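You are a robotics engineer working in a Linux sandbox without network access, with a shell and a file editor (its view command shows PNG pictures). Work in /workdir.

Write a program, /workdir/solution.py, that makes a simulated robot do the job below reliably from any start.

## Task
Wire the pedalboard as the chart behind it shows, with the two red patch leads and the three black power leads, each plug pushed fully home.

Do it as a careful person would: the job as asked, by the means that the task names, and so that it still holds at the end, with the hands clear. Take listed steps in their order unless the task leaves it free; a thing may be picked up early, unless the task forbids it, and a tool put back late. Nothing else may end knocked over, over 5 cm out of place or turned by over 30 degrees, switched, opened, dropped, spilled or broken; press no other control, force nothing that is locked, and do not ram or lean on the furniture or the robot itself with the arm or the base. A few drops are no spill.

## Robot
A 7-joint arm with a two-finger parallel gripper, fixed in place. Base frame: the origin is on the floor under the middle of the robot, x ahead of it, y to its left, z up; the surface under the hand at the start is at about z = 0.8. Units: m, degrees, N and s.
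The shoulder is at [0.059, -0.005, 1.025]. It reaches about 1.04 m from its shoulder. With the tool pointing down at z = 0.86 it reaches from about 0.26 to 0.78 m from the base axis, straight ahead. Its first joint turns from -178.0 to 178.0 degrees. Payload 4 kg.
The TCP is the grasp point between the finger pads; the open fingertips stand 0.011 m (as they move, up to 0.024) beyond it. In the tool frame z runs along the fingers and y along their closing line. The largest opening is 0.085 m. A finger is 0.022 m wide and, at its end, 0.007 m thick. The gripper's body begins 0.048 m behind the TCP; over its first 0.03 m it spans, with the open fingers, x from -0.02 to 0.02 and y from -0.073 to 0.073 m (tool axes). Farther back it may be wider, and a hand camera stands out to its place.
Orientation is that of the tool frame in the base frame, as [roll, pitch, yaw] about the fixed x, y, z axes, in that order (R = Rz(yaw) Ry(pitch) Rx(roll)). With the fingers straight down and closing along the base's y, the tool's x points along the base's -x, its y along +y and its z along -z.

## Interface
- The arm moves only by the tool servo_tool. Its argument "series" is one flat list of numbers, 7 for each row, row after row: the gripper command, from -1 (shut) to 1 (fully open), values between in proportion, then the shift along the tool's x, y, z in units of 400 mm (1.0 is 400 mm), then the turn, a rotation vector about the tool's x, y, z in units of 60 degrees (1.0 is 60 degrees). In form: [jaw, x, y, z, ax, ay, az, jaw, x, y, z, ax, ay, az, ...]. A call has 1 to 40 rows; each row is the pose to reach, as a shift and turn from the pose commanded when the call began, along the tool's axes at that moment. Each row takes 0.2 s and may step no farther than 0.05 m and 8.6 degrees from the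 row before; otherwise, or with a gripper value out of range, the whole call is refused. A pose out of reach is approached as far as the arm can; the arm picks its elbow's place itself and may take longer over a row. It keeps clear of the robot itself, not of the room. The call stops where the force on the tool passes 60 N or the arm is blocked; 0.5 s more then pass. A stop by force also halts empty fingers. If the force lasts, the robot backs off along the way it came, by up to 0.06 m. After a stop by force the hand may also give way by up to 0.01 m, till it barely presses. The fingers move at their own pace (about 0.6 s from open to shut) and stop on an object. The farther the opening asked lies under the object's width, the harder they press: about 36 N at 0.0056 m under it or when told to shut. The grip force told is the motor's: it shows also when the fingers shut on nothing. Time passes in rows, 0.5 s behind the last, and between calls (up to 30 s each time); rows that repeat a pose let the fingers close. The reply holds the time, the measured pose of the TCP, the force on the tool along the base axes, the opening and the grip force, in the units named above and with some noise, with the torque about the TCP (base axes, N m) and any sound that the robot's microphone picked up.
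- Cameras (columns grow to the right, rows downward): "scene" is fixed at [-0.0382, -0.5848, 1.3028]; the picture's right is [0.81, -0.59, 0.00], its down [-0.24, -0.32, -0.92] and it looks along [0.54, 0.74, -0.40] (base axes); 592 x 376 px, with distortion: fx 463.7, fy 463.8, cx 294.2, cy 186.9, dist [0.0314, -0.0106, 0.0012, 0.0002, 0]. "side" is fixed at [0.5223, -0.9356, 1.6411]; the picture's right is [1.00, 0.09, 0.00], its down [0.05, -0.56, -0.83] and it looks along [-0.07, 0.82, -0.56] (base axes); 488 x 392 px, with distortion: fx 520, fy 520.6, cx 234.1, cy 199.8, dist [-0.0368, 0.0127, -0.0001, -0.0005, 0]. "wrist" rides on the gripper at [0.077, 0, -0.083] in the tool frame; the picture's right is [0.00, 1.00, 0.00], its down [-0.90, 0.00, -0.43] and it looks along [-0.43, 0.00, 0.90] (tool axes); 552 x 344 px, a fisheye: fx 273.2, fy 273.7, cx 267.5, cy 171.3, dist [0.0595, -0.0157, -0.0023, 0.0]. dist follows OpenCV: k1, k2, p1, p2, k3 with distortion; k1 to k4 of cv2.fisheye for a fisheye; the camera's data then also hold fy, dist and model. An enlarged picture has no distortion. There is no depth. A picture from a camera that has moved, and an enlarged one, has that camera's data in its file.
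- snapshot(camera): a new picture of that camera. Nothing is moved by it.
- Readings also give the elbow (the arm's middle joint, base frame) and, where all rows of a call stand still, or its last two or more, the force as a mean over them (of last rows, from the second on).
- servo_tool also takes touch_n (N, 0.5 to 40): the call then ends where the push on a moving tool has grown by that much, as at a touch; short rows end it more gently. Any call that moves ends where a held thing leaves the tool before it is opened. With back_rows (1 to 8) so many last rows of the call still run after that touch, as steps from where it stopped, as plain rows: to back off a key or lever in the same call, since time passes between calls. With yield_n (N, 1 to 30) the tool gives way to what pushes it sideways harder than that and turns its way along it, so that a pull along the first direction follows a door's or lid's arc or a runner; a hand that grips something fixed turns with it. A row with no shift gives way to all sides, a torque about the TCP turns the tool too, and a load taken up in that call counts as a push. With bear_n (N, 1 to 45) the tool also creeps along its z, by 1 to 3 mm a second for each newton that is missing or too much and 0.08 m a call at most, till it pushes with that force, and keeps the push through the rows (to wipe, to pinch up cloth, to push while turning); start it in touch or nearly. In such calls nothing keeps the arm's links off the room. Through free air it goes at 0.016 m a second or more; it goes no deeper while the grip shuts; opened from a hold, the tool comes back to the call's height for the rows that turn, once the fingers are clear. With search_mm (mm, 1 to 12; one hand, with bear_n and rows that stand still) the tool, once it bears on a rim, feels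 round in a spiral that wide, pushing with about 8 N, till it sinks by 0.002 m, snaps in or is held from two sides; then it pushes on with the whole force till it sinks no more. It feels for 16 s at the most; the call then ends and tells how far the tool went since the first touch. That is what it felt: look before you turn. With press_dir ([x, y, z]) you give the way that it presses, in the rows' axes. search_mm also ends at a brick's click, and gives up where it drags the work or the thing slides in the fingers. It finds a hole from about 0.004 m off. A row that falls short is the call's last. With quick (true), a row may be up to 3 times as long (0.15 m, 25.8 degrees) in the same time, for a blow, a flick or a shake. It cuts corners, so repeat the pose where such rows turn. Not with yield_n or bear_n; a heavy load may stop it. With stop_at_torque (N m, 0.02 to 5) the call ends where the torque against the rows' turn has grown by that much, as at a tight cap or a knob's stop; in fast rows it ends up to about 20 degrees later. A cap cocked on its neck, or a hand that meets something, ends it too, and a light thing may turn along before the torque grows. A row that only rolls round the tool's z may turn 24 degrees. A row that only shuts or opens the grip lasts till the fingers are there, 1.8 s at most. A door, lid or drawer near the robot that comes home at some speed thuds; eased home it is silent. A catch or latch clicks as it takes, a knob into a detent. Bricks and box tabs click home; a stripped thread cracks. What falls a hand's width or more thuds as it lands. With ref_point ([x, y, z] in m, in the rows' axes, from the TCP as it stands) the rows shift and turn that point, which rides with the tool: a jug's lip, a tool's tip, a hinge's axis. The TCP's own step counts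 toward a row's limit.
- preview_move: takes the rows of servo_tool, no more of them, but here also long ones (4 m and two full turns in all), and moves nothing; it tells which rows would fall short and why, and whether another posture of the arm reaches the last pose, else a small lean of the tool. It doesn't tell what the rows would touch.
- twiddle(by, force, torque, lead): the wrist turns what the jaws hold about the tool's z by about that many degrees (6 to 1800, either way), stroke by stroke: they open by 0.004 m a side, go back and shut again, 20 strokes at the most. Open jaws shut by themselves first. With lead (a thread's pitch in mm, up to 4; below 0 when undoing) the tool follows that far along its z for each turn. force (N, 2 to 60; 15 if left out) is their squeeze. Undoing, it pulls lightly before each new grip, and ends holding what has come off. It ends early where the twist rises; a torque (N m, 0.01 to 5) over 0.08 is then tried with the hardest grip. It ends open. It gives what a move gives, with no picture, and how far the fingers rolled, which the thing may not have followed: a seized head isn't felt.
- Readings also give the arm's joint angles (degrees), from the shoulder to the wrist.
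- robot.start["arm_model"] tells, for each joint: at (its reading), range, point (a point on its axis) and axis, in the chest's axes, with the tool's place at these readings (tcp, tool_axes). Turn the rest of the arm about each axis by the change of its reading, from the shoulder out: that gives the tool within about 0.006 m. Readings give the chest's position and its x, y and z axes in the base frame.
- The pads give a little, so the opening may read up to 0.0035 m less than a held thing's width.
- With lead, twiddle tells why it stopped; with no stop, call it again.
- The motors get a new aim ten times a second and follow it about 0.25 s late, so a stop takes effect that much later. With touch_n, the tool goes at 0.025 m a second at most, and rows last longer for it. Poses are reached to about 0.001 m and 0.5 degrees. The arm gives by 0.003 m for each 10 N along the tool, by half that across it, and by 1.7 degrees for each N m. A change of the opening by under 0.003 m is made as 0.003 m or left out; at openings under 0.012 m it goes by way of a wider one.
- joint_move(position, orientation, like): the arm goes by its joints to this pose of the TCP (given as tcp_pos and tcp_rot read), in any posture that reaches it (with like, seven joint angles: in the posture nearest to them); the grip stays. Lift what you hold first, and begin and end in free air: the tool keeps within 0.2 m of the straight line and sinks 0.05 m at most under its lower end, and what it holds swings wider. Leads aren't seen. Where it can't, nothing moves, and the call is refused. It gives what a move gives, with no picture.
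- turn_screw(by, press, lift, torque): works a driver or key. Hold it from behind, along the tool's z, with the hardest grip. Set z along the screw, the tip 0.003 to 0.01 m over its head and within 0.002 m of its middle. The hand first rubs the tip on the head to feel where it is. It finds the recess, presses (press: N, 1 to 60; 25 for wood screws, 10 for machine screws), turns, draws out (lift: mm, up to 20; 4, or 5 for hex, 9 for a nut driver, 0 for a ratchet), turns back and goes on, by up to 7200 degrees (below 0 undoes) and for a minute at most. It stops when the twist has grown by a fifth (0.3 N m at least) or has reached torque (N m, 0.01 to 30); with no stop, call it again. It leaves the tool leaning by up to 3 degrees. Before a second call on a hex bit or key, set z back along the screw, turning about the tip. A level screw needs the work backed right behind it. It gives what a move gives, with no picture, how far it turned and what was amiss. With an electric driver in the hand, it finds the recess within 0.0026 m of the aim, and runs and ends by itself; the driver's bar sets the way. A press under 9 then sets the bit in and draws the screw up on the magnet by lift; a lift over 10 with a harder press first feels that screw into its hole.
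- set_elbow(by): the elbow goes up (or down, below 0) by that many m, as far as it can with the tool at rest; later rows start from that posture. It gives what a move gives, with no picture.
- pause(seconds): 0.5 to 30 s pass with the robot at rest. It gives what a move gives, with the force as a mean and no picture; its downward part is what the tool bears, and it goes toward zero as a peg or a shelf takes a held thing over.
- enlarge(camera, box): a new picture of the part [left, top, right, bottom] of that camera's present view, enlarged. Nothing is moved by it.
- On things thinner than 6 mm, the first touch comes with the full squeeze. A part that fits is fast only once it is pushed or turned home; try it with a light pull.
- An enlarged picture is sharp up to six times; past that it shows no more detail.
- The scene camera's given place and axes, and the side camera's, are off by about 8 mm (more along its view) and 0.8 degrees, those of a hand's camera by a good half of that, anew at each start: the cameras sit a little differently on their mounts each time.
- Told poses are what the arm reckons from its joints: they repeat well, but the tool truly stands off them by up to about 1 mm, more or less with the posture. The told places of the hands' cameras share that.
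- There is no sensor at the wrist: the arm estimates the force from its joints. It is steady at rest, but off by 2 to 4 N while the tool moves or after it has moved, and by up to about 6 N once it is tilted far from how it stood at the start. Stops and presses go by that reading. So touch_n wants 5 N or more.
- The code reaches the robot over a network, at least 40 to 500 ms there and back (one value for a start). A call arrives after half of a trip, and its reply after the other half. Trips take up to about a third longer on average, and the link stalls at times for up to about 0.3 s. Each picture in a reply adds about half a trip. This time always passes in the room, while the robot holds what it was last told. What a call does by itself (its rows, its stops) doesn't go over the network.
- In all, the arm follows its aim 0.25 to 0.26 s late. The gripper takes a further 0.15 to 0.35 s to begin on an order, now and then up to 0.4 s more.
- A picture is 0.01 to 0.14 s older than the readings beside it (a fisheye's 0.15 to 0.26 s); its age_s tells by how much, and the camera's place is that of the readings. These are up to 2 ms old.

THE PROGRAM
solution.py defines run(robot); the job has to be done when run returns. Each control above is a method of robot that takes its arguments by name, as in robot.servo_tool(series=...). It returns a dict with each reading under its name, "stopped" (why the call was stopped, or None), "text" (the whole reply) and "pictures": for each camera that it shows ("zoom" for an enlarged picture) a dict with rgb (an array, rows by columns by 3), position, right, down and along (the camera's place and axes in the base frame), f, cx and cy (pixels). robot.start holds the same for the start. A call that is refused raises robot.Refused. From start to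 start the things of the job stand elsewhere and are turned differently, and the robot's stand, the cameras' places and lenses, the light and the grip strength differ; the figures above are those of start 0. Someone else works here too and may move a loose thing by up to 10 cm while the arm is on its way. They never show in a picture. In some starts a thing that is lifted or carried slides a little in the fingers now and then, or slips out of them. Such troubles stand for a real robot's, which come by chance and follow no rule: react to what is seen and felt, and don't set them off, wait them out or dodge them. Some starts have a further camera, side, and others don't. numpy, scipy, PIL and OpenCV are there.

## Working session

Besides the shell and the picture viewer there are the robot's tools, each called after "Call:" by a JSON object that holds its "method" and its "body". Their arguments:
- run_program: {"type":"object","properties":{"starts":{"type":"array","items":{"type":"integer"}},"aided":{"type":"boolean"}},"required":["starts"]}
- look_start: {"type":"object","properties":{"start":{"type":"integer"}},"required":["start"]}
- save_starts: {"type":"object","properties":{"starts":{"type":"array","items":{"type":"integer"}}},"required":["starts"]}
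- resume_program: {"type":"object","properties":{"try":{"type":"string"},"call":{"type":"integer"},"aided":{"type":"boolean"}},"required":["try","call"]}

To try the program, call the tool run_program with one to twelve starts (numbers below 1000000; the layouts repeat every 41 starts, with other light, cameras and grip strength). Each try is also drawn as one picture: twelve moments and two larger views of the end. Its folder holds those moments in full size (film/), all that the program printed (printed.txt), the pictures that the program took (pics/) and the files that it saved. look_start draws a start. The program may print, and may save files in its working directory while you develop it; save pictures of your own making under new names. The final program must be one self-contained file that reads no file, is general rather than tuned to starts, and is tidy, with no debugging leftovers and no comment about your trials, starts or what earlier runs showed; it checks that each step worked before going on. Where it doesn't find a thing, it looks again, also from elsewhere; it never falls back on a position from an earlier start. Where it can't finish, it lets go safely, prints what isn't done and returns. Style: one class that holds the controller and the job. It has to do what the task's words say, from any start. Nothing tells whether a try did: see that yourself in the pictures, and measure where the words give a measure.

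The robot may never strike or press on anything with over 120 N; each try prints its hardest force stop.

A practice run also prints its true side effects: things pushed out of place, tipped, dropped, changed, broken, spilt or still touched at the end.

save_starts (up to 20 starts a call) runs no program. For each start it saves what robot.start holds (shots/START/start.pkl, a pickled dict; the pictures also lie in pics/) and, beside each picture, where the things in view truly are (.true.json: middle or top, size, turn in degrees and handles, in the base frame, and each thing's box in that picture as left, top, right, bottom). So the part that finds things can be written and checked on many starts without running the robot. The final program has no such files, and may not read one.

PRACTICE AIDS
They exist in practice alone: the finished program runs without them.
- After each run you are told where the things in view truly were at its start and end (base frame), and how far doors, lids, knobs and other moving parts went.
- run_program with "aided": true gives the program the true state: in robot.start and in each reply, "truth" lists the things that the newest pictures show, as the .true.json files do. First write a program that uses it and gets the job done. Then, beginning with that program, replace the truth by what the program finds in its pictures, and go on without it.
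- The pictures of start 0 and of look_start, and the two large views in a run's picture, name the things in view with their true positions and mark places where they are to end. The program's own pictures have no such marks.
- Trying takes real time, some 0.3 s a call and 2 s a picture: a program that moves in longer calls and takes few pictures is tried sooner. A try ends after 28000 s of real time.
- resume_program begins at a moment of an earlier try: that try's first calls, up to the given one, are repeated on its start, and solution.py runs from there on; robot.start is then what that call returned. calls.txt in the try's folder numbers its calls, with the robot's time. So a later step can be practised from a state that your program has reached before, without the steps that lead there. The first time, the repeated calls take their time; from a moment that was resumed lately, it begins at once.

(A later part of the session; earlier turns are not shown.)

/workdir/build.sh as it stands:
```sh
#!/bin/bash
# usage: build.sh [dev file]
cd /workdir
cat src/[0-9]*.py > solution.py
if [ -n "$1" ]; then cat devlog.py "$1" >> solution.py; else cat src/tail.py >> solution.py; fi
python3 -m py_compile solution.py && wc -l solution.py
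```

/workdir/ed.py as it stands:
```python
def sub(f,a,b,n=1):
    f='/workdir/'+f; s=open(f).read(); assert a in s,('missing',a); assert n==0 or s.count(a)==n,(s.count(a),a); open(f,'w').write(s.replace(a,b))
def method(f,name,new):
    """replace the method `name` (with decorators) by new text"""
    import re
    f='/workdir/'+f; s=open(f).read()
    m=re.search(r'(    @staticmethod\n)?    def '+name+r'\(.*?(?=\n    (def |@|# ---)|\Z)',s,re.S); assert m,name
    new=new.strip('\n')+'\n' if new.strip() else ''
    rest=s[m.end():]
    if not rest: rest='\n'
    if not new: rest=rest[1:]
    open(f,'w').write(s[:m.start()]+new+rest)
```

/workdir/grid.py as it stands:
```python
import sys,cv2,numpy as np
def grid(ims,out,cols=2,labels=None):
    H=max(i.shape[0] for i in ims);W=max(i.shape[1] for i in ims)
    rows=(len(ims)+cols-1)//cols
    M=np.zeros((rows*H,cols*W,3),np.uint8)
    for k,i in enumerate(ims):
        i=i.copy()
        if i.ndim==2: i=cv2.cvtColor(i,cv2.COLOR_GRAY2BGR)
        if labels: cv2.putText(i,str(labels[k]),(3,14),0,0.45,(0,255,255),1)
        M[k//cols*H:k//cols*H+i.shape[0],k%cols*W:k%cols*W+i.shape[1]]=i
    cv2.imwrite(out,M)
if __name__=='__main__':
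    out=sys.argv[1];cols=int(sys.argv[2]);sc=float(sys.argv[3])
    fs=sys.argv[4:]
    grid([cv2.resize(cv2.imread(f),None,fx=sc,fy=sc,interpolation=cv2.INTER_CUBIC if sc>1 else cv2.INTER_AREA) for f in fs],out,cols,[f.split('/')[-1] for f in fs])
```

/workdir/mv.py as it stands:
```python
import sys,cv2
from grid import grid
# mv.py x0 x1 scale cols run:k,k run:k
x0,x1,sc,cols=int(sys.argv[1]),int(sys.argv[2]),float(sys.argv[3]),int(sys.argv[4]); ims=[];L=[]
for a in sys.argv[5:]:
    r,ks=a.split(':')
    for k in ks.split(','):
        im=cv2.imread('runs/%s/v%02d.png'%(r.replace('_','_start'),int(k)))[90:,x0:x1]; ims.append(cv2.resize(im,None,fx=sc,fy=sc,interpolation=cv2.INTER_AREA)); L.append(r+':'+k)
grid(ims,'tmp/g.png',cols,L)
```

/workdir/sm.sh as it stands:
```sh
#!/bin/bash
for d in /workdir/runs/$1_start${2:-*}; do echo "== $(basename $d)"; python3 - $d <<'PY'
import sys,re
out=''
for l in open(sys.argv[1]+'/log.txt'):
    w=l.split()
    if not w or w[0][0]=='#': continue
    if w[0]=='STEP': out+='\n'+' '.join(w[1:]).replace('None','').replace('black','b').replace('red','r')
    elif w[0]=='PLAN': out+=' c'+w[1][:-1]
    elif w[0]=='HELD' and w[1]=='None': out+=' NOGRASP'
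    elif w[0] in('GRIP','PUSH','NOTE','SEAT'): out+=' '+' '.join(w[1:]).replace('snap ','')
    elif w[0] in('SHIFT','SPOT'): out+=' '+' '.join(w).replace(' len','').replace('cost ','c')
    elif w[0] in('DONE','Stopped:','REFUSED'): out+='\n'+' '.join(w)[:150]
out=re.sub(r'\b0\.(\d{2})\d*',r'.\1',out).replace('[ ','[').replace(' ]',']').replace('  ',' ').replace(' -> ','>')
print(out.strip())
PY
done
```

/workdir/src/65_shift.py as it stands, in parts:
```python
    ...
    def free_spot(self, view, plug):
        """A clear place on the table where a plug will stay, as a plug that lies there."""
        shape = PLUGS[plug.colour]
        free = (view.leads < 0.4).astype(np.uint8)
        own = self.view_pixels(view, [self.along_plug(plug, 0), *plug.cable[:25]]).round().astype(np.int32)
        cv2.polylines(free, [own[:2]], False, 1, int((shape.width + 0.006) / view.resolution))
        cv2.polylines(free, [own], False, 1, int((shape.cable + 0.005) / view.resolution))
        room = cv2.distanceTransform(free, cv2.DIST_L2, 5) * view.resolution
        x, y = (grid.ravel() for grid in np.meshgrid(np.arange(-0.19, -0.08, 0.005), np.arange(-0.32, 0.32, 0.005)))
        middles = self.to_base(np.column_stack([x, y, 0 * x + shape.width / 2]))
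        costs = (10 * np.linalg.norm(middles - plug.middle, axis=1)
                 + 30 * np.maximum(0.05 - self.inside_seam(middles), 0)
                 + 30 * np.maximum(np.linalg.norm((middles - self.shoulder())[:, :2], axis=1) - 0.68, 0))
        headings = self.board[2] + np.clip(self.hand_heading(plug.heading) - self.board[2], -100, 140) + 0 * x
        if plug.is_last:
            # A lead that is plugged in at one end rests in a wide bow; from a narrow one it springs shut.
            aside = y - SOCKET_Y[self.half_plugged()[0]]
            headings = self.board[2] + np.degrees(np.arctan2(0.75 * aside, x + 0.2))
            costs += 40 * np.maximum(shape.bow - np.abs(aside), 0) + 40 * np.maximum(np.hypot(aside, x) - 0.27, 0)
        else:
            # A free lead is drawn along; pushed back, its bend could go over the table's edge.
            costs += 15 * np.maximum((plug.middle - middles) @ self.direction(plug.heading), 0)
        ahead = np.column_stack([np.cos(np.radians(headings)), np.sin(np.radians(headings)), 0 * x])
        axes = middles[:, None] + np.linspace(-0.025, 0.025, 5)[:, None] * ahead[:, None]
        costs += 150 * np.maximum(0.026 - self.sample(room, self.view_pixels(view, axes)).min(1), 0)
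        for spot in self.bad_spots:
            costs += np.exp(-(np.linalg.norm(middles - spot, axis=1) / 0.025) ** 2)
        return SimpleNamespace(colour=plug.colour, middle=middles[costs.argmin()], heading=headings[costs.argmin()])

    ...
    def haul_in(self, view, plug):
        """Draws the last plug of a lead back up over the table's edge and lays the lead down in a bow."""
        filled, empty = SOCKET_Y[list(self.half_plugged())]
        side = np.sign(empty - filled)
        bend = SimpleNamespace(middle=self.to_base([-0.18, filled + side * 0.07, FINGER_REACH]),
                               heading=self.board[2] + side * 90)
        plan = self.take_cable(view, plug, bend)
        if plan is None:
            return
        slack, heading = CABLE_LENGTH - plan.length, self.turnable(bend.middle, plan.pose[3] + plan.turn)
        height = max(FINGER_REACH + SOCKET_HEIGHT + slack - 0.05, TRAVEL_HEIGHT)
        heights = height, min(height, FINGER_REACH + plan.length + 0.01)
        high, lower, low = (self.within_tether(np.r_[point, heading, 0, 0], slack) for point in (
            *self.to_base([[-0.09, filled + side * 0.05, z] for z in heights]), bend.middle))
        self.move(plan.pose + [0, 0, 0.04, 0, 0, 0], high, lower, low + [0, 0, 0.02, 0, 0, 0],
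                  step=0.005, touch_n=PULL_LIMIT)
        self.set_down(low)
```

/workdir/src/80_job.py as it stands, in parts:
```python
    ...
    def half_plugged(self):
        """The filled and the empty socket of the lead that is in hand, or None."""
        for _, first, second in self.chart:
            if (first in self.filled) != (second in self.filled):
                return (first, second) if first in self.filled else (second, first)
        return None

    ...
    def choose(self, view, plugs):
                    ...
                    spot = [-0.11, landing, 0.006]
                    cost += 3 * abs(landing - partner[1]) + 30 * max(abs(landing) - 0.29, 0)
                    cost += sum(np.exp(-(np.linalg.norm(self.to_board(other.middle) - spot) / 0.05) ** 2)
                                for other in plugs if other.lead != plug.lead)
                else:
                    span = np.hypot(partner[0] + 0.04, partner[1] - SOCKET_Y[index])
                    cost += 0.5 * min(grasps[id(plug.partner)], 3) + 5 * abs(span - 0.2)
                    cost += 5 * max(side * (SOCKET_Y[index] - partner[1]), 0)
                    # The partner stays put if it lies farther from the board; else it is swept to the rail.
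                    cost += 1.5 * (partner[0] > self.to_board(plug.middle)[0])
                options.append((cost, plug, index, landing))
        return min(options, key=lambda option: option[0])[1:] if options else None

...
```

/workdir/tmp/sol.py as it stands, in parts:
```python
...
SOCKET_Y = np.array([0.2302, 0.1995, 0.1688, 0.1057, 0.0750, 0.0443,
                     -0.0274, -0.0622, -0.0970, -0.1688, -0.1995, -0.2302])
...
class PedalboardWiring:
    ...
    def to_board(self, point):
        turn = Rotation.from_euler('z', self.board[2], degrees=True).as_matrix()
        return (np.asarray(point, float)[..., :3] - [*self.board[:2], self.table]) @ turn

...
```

Call:
{"method": "resume_program", "body": {"try": "023_start10", "call": 266, "aided": true}}

```text
start 10: the program ran to its end; ended at 1151 s after 280 calls; force stops 0; side effects: none; picture: runs/026_start10/film.png
truly, at the start (base frame, m): red patch lead middle [0.32, 0.444, 0.803]; patch plug middle [0.394, 0.351, 0.807], turned 53.0 degrees; patch plug middle [0.425, 0.387, 0.807], turned -141.0 degrees; red patch lead middle [0.576, 0.244, 0.803]; patch plug middle [0.465, 0.287, 0.807], turned -140.0 degrees; patch plug middle [0.491, 0.327, 0.807], turned -149.0 degrees; black power lead middle [0.134, 0.551, 0.802]; power plug middle [0.179, 0.448, 0.805], turned 109.0 degrees; power plug middle [0.218, 0.477, 0.805], turned -152.0 degrees; black power lead middle [0.384, 0.323, 0.805]; power plug middle [0.295, 0.378, 0.805], turned -128.0 degrees; power plug middle [0.344, 0.434, 0.805], turned 32.0 degrees; black power lead middle [0.56, 0.077, 0.802]; power plug middle [0.489, 0.163, 0.805], turned -164.0 degrees; power plug middle [0.531, 0.185, 0.805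], turned 40.0 degrees
truly, at the end (base frame, m): red patch lead middle [0.326, 0.406, 0.829]; patch plug middle [0.415, 0.478, 0.849], turned -43.0 degrees; patch plug middle [0.368, 0.52, 0.849], turned -82.0 degrees; red patch lead middle [0.476, 0.29, 0.827]; patch plug middle [0.462, 0.437, 0.849], turned -40.0 degrees; patch plug middle [0.62, 0.295, 0.849], turned 125.0 degrees; black power lead middle [0.44, 0.43, 0.855]; power plug middle [0.51, 0.384, 0.849], turned 138.0 degrees; power plug middle [0.34, 0.534, 0.849], turned -29.0 degrees; black power lead middle [0.404, 0.348, 0.826]; power plug middle [0.434, 0.452, 0.849], turned 137.0 degrees; power plug middle [0.536, 0.361, 0.849], turned -41.0 degrees; black power lead middle [0.532, 0.224, 0.826]; power plug middle [0.562, 0.337, 0.849], turned -40.0 degrees; power plug middle [0.639, 0.269, 0.849], turned -37.0 degrees; pedalboard middle [0.538, 0.456, 0.845], turned -42.0 degrees
```

```bash
cd /workdir && ./sm.sh 026; python3 mv.py 100 1100 0.42 3 026_10:1,2,3,4,5,6
```

```text
== 026_start10
guess [-.38 .21]
1 b [-.38 .21] 176>6 HAUL SHIFT .13 c1.99 [-.22 .21]
2 b [-.06 .18] 31>6 c12.7 SPOT [-.08 .31] 37 SHIFT .05 c0.51 [-.12 .14]
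3 b [-.07 .22] -28>6 c1.4 carryfail .01 stopped in row 14: the force on the tool changed by as much as was asked; the commanded po [-.08 0.1 .13]
4 b [-.06 .22] -28>6 c0.1 carryfail .01 stopped in row 26: the force on the tool changed by as much as was asked; the commanded po [-.08 -.01 .13]
5 b [-.08 .19] -119>6 c0.2 F13 d8.4 >9.5
6 b [-.15 -.24] 57>10 c0.2 F13 d9.0 >9.9
7 b [-.17 -.09] 79>8 c0.0 F10 d8.2 >9.7
8 b [-.09 .11] 85>7 c2.2 SPOT [-.11 .23] 85 SHIFT .01 c0.10 [-.09 .07]
9 b [-.12 .22] 115>7 c0.0 ERR(-2.5,0.9,1|1) F13 d8.8 >8.7
10 b [-.14 .14] 69>4 c0.0 ERR(-1.6,0.1,0|0) F16 d9.4 >9.5
DONE 10 280
```

View /workdir/tmp/g.png

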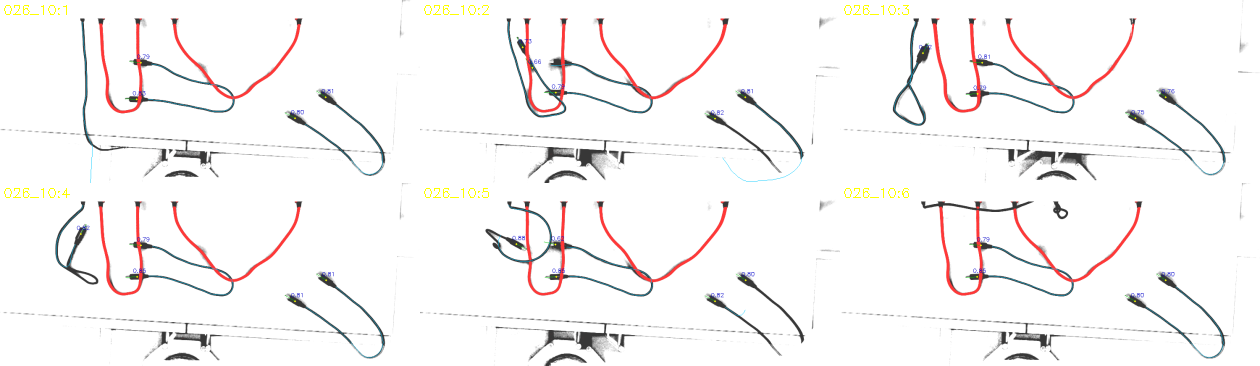

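```bash
cd /workdir && python3 - <<'E'
from ed import *
f='src/65_shift.py'
sub(f,"""            aside = y - SOCKET_Y[self.half_plugged()[0]]
""","""            filled, empty = SOCKET_Y[list(self.half_plugged())]
            aside, side = y - filled, np.sign(empty - filled)
            if side * (self.to_board(plug.middle)[1] - filled) > -0.04:
                # Drawn across its own plugged end, the lead would wind round it.
                costs += 4 * (side * aside < 0)
""")
sub('src/80_job.py',"""                    # The partner stays put if it lies farther from the board; else it is swept to the rail.
                    cost += 1.5 * (partner[0] > self.to_board(plug.middle)[0])
""","")
E
./build.sh d5.py
```

```text
1676 solution.py
```

Call:
{"method": "run_program", "body": {"starts": [8,10,27,35,25,28], "aided": true}}

```text
start 8: the program ran to its end; ended at 1115 s after 505 calls; force stops 0; side effects: none; picture: runs/027_start8/film.png
truly, at the start (base frame, m): red patch lead middle [0.149, 0.579, 0.803]; patch plug middle [0.21, 0.474, 0.807], turned -169.0 degrees; patch plug middle [0.241, 0.51, 0.807], turned -138.0 degrees; red patch lead middle [0.466, 0.268, 0.803]; patch plug middle [0.359, 0.324, 0.807], turned -136.0 degrees; patch plug middle [0.39, 0.358, 0.807], turned -145.0 degrees; black power lead middle [0.067, 0.614, 0.802]; power plug middle [0.09, 0.505, 0.805], turned 173.0 degrees; power plug middle [0.134, 0.525, 0.805], turned -177.0 degrees; black power lead middle [0.384, 0.259, 0.802]; power plug middle [0.282, 0.286, 0.805], turned -125.0 degrees; power plug middle [0.294, 0.334, 0.805], turned 63.0 degrees; black power lead middle [0.463, 0.168, 0.803]; power plug middle [0.351, 0.213, 0.805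], turned -133.0 degrees; power plug middle [0.407, 0.26, 0.806], turned -78.0 degrees; pedalboard middle [0.431, 0.481, 0.845], turned -47.0 degrees
truly, at the end (base frame, m): red patch lead middle [0.199, 0.469, 0.826]; patch plug middle [0.311, 0.514, 0.849], turned 138.0 degrees; patch plug middle [0.268, 0.559, 0.849], turned 136.0 degrees; red patch lead middle [0.354, 0.322, 0.827]; patch plug middle [0.354, 0.468, 0.849], turned -44.0 degrees; patch plug middle [0.499, 0.314, 0.849], turned 130.0 degrees; black power lead middle [0.254, 0.429, 0.833]; power plug middle [0.397, 0.412, 0.849], turned 141.0 degrees; power plug middle [0.242, 0.577, 0.849], turned 135.0 degrees; black power lead middle [0.323, 0.387, 0.858]; power plug middle [0.327, 0.486, 0.849], turned 70.0 degrees; power plug middle [0.421, 0.386, 0.85], turned 131.0 degrees; black power lead middle [0.403, 0.253, 0.825]; power plug middle [0.445, 0.361, 0.849], turned 73.0 degrees; power plug middle [0.516, 0.286, 0.849], turned 129.0 degrees; pedalboard middle [0.431, 0.481, 0.845], turned -47.0 degrees

start 10: the program ran to its end; ended at 820 s after 382 calls; force stops 0; side effects: none; picture: runs/027_start10/film.png
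truly, at the start (base frame, m): red patch lead middle [0.32, 0.444, 0.803]; patch plug middle [0.394, 0.351, 0.807], turned 53.0 degrees; patch plug middle [0.425, 0.387, 0.807], turned -141.0 degrees; red patch lead middle [0.576, 0.244, 0.803]; patch plug middle [0.465, 0.287, 0.807], turned -140.0 degrees; patch plug middle [0.491, 0.327, 0.807], turned -149.0 degrees; black power lead middle [0.134, 0.551, 0.802]; power plug middle [0.179, 0.448, 0.805], turned 109.0 degrees; power plug middle [0.218, 0.477, 0.805], turned -152.0 degrees; black power lead middle [0.384, 0.323, 0.805]; power plug middle [0.295, 0.378, 0.805], turned -128.0 degrees; power plug middle [0.344, 0.434, 0.805], turned 32.0 degrees; black power lead middle [0.56, 0.077, 0.802]; power plug middle [0.489, 0.163, 0.805], turned -164.0 degrees; power plug middle [0.531, 0.185, 0.805], turned 40.0 degrees
truly, at the end (base frame, m): red patch lead middle [0.313, 0.413, 0.825]; patch plug middle [0.414, 0.476, 0.849], turned -43.0 degrees; patch plug middle [0.367, 0.517, 0.849], turned -169.0 degrees; red patch lead middle [0.475, 0.288, 0.829]; patch plug middle [0.461, 0.434, 0.849], turned -40.0 degrees; patch plug middle [0.62, 0.294, 0.849], turned -9.0 degrees; black power lead middle [0.418, 0.326, 0.826]; power plug middle [0.536, 0.359, 0.849], turned 143.0 degrees; power plug middle [0.433, 0.45, 0.849], turned 142.0 degrees; black power lead middle [0.363, 0.394, 0.825]; power plug middle [0.339, 0.532, 0.849], turned -34.0 degrees; power plug middle [0.509, 0.382, 0.849], turned -28.0 degrees; black power lead middle [0.533, 0.222, 0.827]; power plug middle [0.562, 0.336, 0.849], turned -39.0 degrees; power plug middle [0.639, 0.268, 0.849], turned -5.0 degrees; pedalboard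 middle [0.537, 0.454, 0.845], turned -41.0 degrees

start 27: the program ran to its end; ended at 939 s after 409 calls; force stops 0; side effects: none; picture: runs/027_start27/film.png
truly, at the start (base frame, m): red patch lead middle [0.298, 0.455, 0.804]; patch plug middle [0.382, 0.37, 0.807], turned -128.0 degrees; patch plug middle [0.408, 0.408, 0.807], turned -131.0 degrees; red patch lead middle [0.646, 0.19, 0.803]; patch plug middle [0.534, 0.23, 0.807], turned -135.0 degrees; patch plug middle [0.558, 0.271, 0.807], turned -138.0 degrees; black power lead middle [0.196, 0.503, 0.802]; power plug middle [0.263, 0.414, 0.805], turned -154.0 degrees; power plug middle [0.294, 0.45, 0.805], turned 64.0 degrees; black power lead middle [0.488, 0.208, 0.802]; power plug middle [0.388, 0.257, 0.805], turned -141.0 degrees; power plug middle [0.418, 0.295, 0.805], turned 73.0 degrees; black power lead middle [0.628, 0.113, 0.802]; power plug middle [0.517, 0.122, 0.805], turned -117.0 degrees; power plug middle [0.532, 0.169, 0.806], turned -54.0 degrees; pedalboard middle [0.55, 0.419, 0.845], turned -46.0 degrees
truly, at the end (base frame, m): red patch lead middle [0.327, 0.393, 0.826]; patch plug middle [0.43, 0.45, 0.849], turned -54.0 degrees; patch plug middle [0.386, 0.495, 0.849], turned 137.0 degrees; red patch lead middle [0.475, 0.259, 0.829]; patch plug middle [0.473, 0.405, 0.849], turned -35.0 degrees; patch plug middle [0.622, 0.253, 0.849], turned 132.0 degrees; black power lead middle [0.374, 0.365, 0.833]; power plug middle [0.518, 0.35, 0.849], turned -49.0 degrees; power plug middle [0.359, 0.512, 0.849], turned 133.0 degrees; black power lead middle [0.423, 0.301, 0.823]; power plug middle [0.447, 0.423, 0.849], turned -41.0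 degrees; power plug middle [0.542, 0.324, 0.849], turned -41.0 degrees; black power lead middle [0.532, 0.187, 0.835]; power plug middle [0.567, 0.299, 0.849], turned 133.0 degrees; power plug middle [0.638, 0.226, 0.849], turned 12.0 degrees; pedalboard middle [0.551, 0.42, 0.845], turned -46.0 degrees

start 35: the program ran to its end; ended at 1157 s after 525 calls; force stops 0; side effects: none; picture: runs/027_start35/film.png
truly, at the start (base frame, m): red patch lead middle [0.412, 0.199, 0.803]; patch plug middle [0.455, 0.088, 0.807], turned 131.0 degrees; patch plug middle [0.495, 0.114, 0.807], turned -159.0 degrees; red patch lead middle [0.416, -0.134, 0.804]; patch plug middle [0.442, -0.017, 0.807], turned -23.0 degrees; patch plug middle [0.486, -0.037, 0.807], turned -22.0 degrees; black power lead middle [0.41, 0.395, 0.802]; power plug middle [0.379, 0.287, 0.805], turned 25.0 degrees; power plug middle [0.426, 0.284, 0.805], turned 166.0 degrees; black power lead middle [0.384, -0.019, 0.802]; power plug middle [0.341, 0.078, 0.805], turned -166.0 degrees; power plug middle [0.386, 0.095, 0.805], turned 43.0 degrees; black power lead middle [0.409, -0.25, 0.804]; power plug middle [0.364, -0.146, 0.807], turned -20.0 degrees; power plug middle [0.414, -0.14, 0.807], turned -84.0 degrees; pedalboard middle [0.606, 0.093, 0.845], turned -91.0 degrees
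truly, at the end (base frame, m): red patch lead middle [0.43, 0.234, 0.826]; patch plug middle [0.543, 0.2, 0.849], turned -93.0 degrees; patch plug middle [0.544, 0.263, 0.849], turned 96.0 degrees; red patch lead middle [0.44, 0.037, 0.827]; patch plug middle [0.541, 0.138, 0.849], turned -88.0 degrees; patch plug middle [0.537, -0.075, 0.849], turned 86.0 degrees; black power lead middle [0.443, 0.182, 0.833]; power plug middle [0.533, 0.067, 0.849], turned -99.0 degrees; power plug middle [0.537, 0.294, 0.849], turned 90.0 degrees; black power lead middle [0.45, 0.07, 0.833]; power plug middle [0.532, 0.032, 0.849], turned -87.0 degrees; power plug middle [0.535, 0.169, 0.848], turned -92.0 degrees; black power lead middle [0.431, -0.034, 0.826]; power plug middle [0.532, -0.003, 0.849], turned 65.0 degrees; power plug middle [0.53, -0.106, 0.849], turned 83.0 degrees; pedalboard middle [0.606, 0.093, 0.845], turned -91.0 degrees

start 25: the program ran to its end; ended at 874 s after 410 calls; force stops 0; side effects: none; picture: runs/027_start25/film.png
truly, at the start (base frame, m): red patch lead middle [0.14, 0.608, 0.803]; patch plug middle [0.229, 0.528, 0.807], turned 149.0 degrees; patch plug middle [0.253, 0.569, 0.807], turned -132.0 degrees; red patch lead middle [0.402, 0.351, 0.803]; patch plug middle [0.311, 0.429, 0.807], turned -159.0 degrees; patch plug middle [0.349, 0.459, 0.807], turned -167.0 degrees; black power lead middle [0.009, 0.673, 0.802]; power plug middle [0.074, 0.582, 0.805], turned 49.0 degrees; power plug middle [0.105, 0.619, 0.806], turned -16.0 degrees; black power lead middle [0.291, 0.287, 0.801]; power plug middle [0.235, 0.384, 0.805], turned 18.0 degrees; power plug middle [0.281, 0.398, 0.805], turned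 18.0 degrees; black power lead middle [0.526, 0.145, 0.802]; power plug middle [0.435, 0.211, 0.805], turned -142.0 degrees; power plug middle [0.471, 0.243, 0.805], turned 48.0 degrees
truly, at the end (base frame, m): red patch lead middle [0.112, 0.596, 0.803]; patch plug middle [0.198, 0.516, 0.807], turned -88.0 degrees; patch plug middle [0.233, 0.568, 0.807], turned -119.0 degrees; red patch lead middle [0.327, 0.422, 0.83]; patch plug middle [0.323, 0.568, 0.849], turned -26.0 degrees; patch plug middle [0.474, 0.419, 0.849], turned 133.0 degrees; black power lead middle [0.221, 0.53, 0.857]; power plug middle [0.367, 0.513, 0.849], turned 121.0 degrees; power plug middle [0.206, 0.671, 0.849], turned 131.0 degrees; black power lead middle [0.286, 0.303, 0.802]; power plug middle [0.242, 0.412, 0.806], turned 14.0 degrees; power plug middle [0.283, 0.406, 0.806], turned 22.0 degrees; black power lead middle [0.526, 0.145, 0.802]; power plug middle [0.435, 0.211, 0.805], turned -142.0 degrees; power plug middle [0.471, 0.243, 0.805], turned 48.0 degrees; pedalboard middle [0.399, 0.584, 0.845], turned -45.0 degrees

start 28: the program ran to its end; ended at 879 s after 420 calls; force stops 0; side effects: none; picture: runs/027_start28/film.png
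truly, at the start (base frame, m): red patch lead middle [0.351, 0.526, 0.803]; patch plug middle [0.411, 0.423, 0.807], turned 141.0 degrees; patch plug middle [0.447, 0.455, 0.807], turned -149.0 degrees; red patch lead middle [0.613, 0.303, 0.803]; patch plug middle [0.498, 0.336, 0.807], turned -134.0 degrees; patch plug middle [0.52, 0.378, 0.807], turned -142.0 degrees; black power lead middle [0.139, 0.581, 0.802]; power plug middle [0.197, 0.486, 0.805], turned -148.0 degrees; power plug middle [0.232, 0.519, 0.805], turned 64.0 degrees; black power lead middle [0.383, 0.444, 0.802]; power plug middle [0.295, 0.513, 0.805], turned -151.0 degrees; power plug middle [0.332, 0.543, 0.805], turned 52.0 degrees; black power lead middle [0.54, 0.178, 0.802]; power plug middle [0.446, 0.239, 0.805], turned -144.0 degrees; power plug middle [0.48, 0.273, 0.805], turned 67.0 degrees
truly, at the end (base frame, m): red patch lead middle [0.307, 0.493, 0.837]; patch plug middle [0.412, 0.555, 0.849], turned -44.0 degrees; patch plug middle [0.365, 0.597, 0.849], turned 145.0 degrees; red patch lead middle [0.467, 0.367, 0.828]; patch plug middle [0.457, 0.512, 0.849], turned 121.0 degrees; patch plug middle [0.614, 0.369, 0.849], turned 135.0 degrees; black power lead middle [0.411, 0.406, 0.827]; power plug middle [0.531, 0.435, 0.849], turned -49.0 degrees; power plug middle [0.43, 0.528, 0.849], turned 139.0 degrees; black power lead middle [0.304, 0.515, 0.811]; power plug middle [0.296, 0.544, 0.82], turned -59.0 degrees; power plug middle [0.327, 0.633, 0.806], turned 174.0 degrees; black power lead middle [0.525, 0.298, 0.826]; power plug middle [0.557, 0.411, 0.849], turned -38.0 degrees; power plug middle [0.632, 0.342, 0.849], turned -25.0 degrees; pedalboard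 middle [0.534, 0.531, 0.845], turned -43.0 degrees
```

```bash
cd /workdir && ./sm.sh 027
```

```text
== 027_start10
1 b [-.08 .13] 71>6 c0.4 ERR(-1.9,0.3,1|0) F13 d8.7 >9.1
2 b [-.15 .16] 86>1 c0.0 search F13 d9.1 >10.5
3 r [-.06 .05] -90>2 -.01 c0.0 F16 d29.8 >31.1
4 r [-.10 .05] -157>3 c10.3 SPOT [-.12 0.] -58 SHIFT .10 c0.90 [-.17 .07]
5 r [-.14 .04] -63>3 c0.7 F16 d30.8 >30.9
6 r [-.06 -.06] 98>9 .01 c0.2 F16 d30.2 >30.2
7 r [-.13 -.01] 67>5 c0.0 F19 d31.0 >31.0
8 b [-.14 -.17] 69>10 c0.1 F13 d9.2 >9.8
9 b [-.17 -.08] 78>8 c0.0 F10 d8.9 >9.6
10 b [-.17 .26] -102>7 c0.0 ERR(-1.7,-0.1,1|1) F13 d9.9 >9.9
11 b [-.15 .20] 82>4 c0.0 ERR(-2.5,0.8,0|1) F13 d9.2 >9.6
DONE 10 382
== 027_start25
1 r [-.11 -.05] 82>5 -.13 c0.0 F16 d29.3 >30.7
2 r [-.13 -.12] -60>9 c0.0 F16 d30.9 >30.9 guess [-.51 -.12]
3 b [-.16 .23] -89>6 c0.0 F16 d10.5 >10.5 guess [-.51 -.12]
4 b [-.12 .22] 47>1 c1.3 SPOT [-.17 .18] 79 SHIFT .03 c0.30 [-.15 .17]
5 b [-.16 .17] 81>1 c0.0 F13 d8.5 >9.9 guess [-.51 -.12]
6 r [-.10 .09] -76>3 .28 c0.0 carryfail .01 stopped in row 6: the force on the tool changed by as much as was asked; the commanded pos [-0.1 .09 .18] guess [-.51 -.11]
7 r [-.10 .09] -74>3 .28 c0.0 carryfail .01 stopped in row 7: the force on the tool changed by as much as was asked; the commanded pos [-0.1 .09 .18]
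8 r [-.10 .09] -75>3 .28 c0.0 carryfail .01 stopped in row 6: the force on the tool changed by as much as was asked; the commanded pos [-0.1 0.1 .17] guess [-.51 -.12]
9 r [-.10 .09] -73>3 .28 c0.0 carryfail .01 stopped in row 5: the force on the tool changed by as much as was asked; the commanded pos [-.11 0.1 .17] guess [-.51 -.11]
10 r [-.11 .09] -74>3 .28 c0.0 carryfail .01 stopped in row 5: the force on the tool changed by as much as was asked; the commanded pos [-.11 0.1 .16]
11 r [-.11 .09] -74>3 .28 c0.0 carryfail .01 stopped in row 5: the force on the tool changed by as much as was asked; the commanded pos [-.11 0.1 .16] guess [-.51 -.12]
12 r [-.11 0.1] -73>3 .28 c0.0 carryfail .01 stopped in row 4: the force on the tool changed by as much as was asked; the commanded pos [-.12 0.1 .16] guess [-.51 -.11]
13 r [-.12 .10] -74>3 .28 c0.0 carryfail .01 stopped in row 4: the force on the tool changed by as much as was asked; the commanded pos [-.12 0.1 .15]
14 r [-.12 .10] -75>3 .28 c0.0 carryfail .01 stopped in row 4: the force on the tool changed by as much as was asked; the commanded pos [-.12 0.1 .15] guess [-.51 -.12]
15 r [-.12 .10] -73>3 .28 c0.6 carryfail .01 stopped in row 4: the force on the tool changed by as much as was asked; the commanded pos [-.12 0.1 .15]
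Stopped: a plug could not be found, taken or pushed home.
DONE 4 410
== 027_start27
1 r [-.09 .09] -80>3 .28 c0.0 F19 d30.5 >30.6
2 r [-.13 .26] 53>2 c1.1 SPOT [-.19 .28] 86 SHIFT .05 c0.45 [-.17 .19]
3 r [-.18 .27] 90>2 c0.0 F19 d30.5 >30.4
4 b [-.12 .00] 97>7 c0.0 F16 d9.8 >10.5
5 b [-0.2 .06] 86>4 c0.0 F16 d9.4 >9.4
6 b [-.12 -.10] 127>10 c0.0 g(3.2,-1.6,4) ERR(-2.3,1.3,4|5) F16 d8.9 >8.8 guess [-.38 -0.2]
7 b [-.37 -.19] -180>8 HAUL SHIFT .14 c2.02 [-.21 -.20]
8 b [-.10 -.11] -47>8 c0.1 F16 d9.6 >9.7
9 r [-.07 -.13] 102>5 -.13 c0.1 F19 d30.7 >30.7
10 r [-.14 -.14] -74>9 c0.0 F19 d28.3 >28.3
11 b [-.15 .19] -82>6 c0.0 F16 d9.9 >9.9
12 b [-.13 .20] 64>1 c0.0 search F16 d10.1 >10.1 10:0.6
DONE 10 409
== 027_start28
1 r [-.05 .02] -95>2 -.01 c0.2 ERR(-1.6,-0.0,0|0) F16 d30.3 >30.4
2 r [-.14 .01] -55>3 c0.7 F16 d30.7 >30.8
3 r [-.10 -.11] 105>5 -.13 c0.0 F16 d30.3 >30.3
4 r [-.13 -.14] -73>9 c0.1 F16 d30.1 >30.1
5 b [-.16 -.13] 88>10 c0.0 ERR(-1.6,-0.1,0|0) F13 d9.5 >9.5
6 b [-.20 -.07] 90>8 c0.0 F13 d9.8 >9.8
7 b [-.20 .22] -97>7 c0.0 g(3.4,-0.5,1) ERR(-1.6,-0.1,1|0) F13 d9.3 >9.3
8 b [-.14 .16] 76>4 c0.5 NOGRASP SPOT [-.17 .06] 72 SHIFT .04 c0.40 [-.16 .09]
9 b [-.17 .06] 82>4 c0.0 F16 d10.3 >10.4
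10 b [-.11 .15] 76>1 c0.0 carryfail .01 stopped in row 8: the force on the tool changed by as much as was asked; the commanded pos [-.12 .15 .19] guess [.04 .27]
15 b [-.08 .18] 30>6 nomeasure SPOT [-0.1 .23] 30 SHIFT .04 c0.40 [-.15 .16]
Stopped: a plug could not be found, taken or pushed home.
DONE 8 420
== 027_start35
1 r [-.05 .02] -57>2 -.01 c0.1 F19 d31.0 >31.0
2 r [-.13 .01] -68>3 c0.1 F16 d30.6 >30.6
3 r [-.10 -.12] 68>5 -.13 c0.0 F16 d30.7 >30.7
4 r [-.14 -.17] -76>9 c4.9 SPOT [-.09 -.20] -61 SHIFT .09 c0.87 [-.18 -.06]
5 r [-.08 -.14] -54>9 c0.0 ERR(-1.6,-0.1,1|1) F16 d30.2 >30.2
6 b [-.16 .19] -91>6 c0.0 F13 d10.2 >10.1
7 b [-.15 .19] 80>1 c0.0 ERR(-2.1,1.3,1|1) F13 d9.3 >9.3
8 b [-.14 -.19] 71>10 c1.0 SPOT [-.10 -.20] 71 SHIFT .09 c0.80 [-.19 -.30]
9 b [-.16 -.20] 89>8 c0.0 ERR(-1.5,-0.1,1|1) F13 d9.4 >9.9
10 b [-.11 -.20] -33>10 c0.0 ERR(-1.8,-0.4,-0|-2) F13 d9.9 >9.9
11 b [-.17 -.12] 105>4 nomeasure
12 b [-.17 -.12] 104>4 nomeasure SPOT [-.19 -.05] 104 SHIFT .03 c0.30 [-.16 -.18]
13 b [-.13 -.08] 35>4 c3.0 SPOT [-.18 -.02] 35 SHIFT .10 c0.85 [-.18 -.18]
14 b [-.17 -.08] -37>7 c0.0 F13 d8.5 >9.5
15 b [-.02 -.04] 69>4 c12.9 SPOT [-.08 .07] 41 SHIFT .07 c1.38 [-.08 -.11]
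16 b [-.02 -.03] 70>4 nomeasure SPOT [-.08 .06] 40 SHIFT .09 c1.47 [-.08 -.12]
17 b [-.02 -.03] 70>4 c11.6 SPOT [-.08 .08] 43 SHIFT .07 c1.25 [-.07 -.12]
18 b [-.09 -.02] -4>4 c0.3 g(-3.0,-2.4,5) ERR(-2.3,0.5,5|6) F16 d9.5 >9.6 4:0.8
DONE 10 525
== 027_start8
1 r [-.10 .15] -85>3 .28 c0.0 F16 d29.8 >29.8
2 r [-.13 .24] 52>2 c2.4 SPOT [-.19 0.3] 86 SHIFT .01 c0.14 [-.16 .21]
3 r [-.18 .29] 98>2 c0.0 g(-0.4,-2.9,3) F13 d29.8 >30.2
4 r [-.05 -.07] 97>9 .01 c0.2 F16 d29.7 >29.7
5 r [-.15 .01] 78>5 c0.9 SPOT [-.15 .05] 75 SHIFT .01 c0.80 [-.15 -.02]
6 r [-.14 .03] 82>5 c0.0 F16 d30.4 >30.4
7 b [-.16 .24] -105>6 c0.0 F16 d9.9 >10.0
8 b [-.15 .22] 68>1 c0.0 F13 d9.2 >9.2
9 b [-.18 -.14] 104>8 c0.0 F13 d9.3 >9.4
10 b [-.09 -.13] -75>10 nomeasure
11 b [-.09 -.13] -88>10 nomeasure SPOT [-.09 -.25] -48 SHIFT .06 c0.50 [-.10 -.17]
12 b [-.12 -.21] -32>10 c0.0 F13 d9.4 >9.4
13 b [-.17 -.02] 109>4 c0.0 F10 d8.5 >9.3
14 b [-.07 -.00] -13>7 c0.9 SPOT [-.08 -.06] -41 SHIFT .04 c0.40 [-.13 .01]
15 b [-.09 .01] 48>7 nomeasure SPOT [-.08 -.06] -41 SHIFT .04 c0.40 [-.15 -.01]
16 b [-.16 .00] 157>7 nomeasure SPOT [-.18 -.06] -82 SHIFT .05 c0.47 [-.17 .01]
17 b [-.18 -.01] 128>7 c0.3 F13 d9.7 >9.8
DONE 10 505
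```

```bash
cd /workdir && python3 mv.py 60 1060 0.42 3 027_25:1,3,6 027_28:1,10,11 027_28:13,15 027_8:9 027_8:10,13,14 027_35:1,9,11 027_35:14,15 027_27:6
```

```text
(no output)
```

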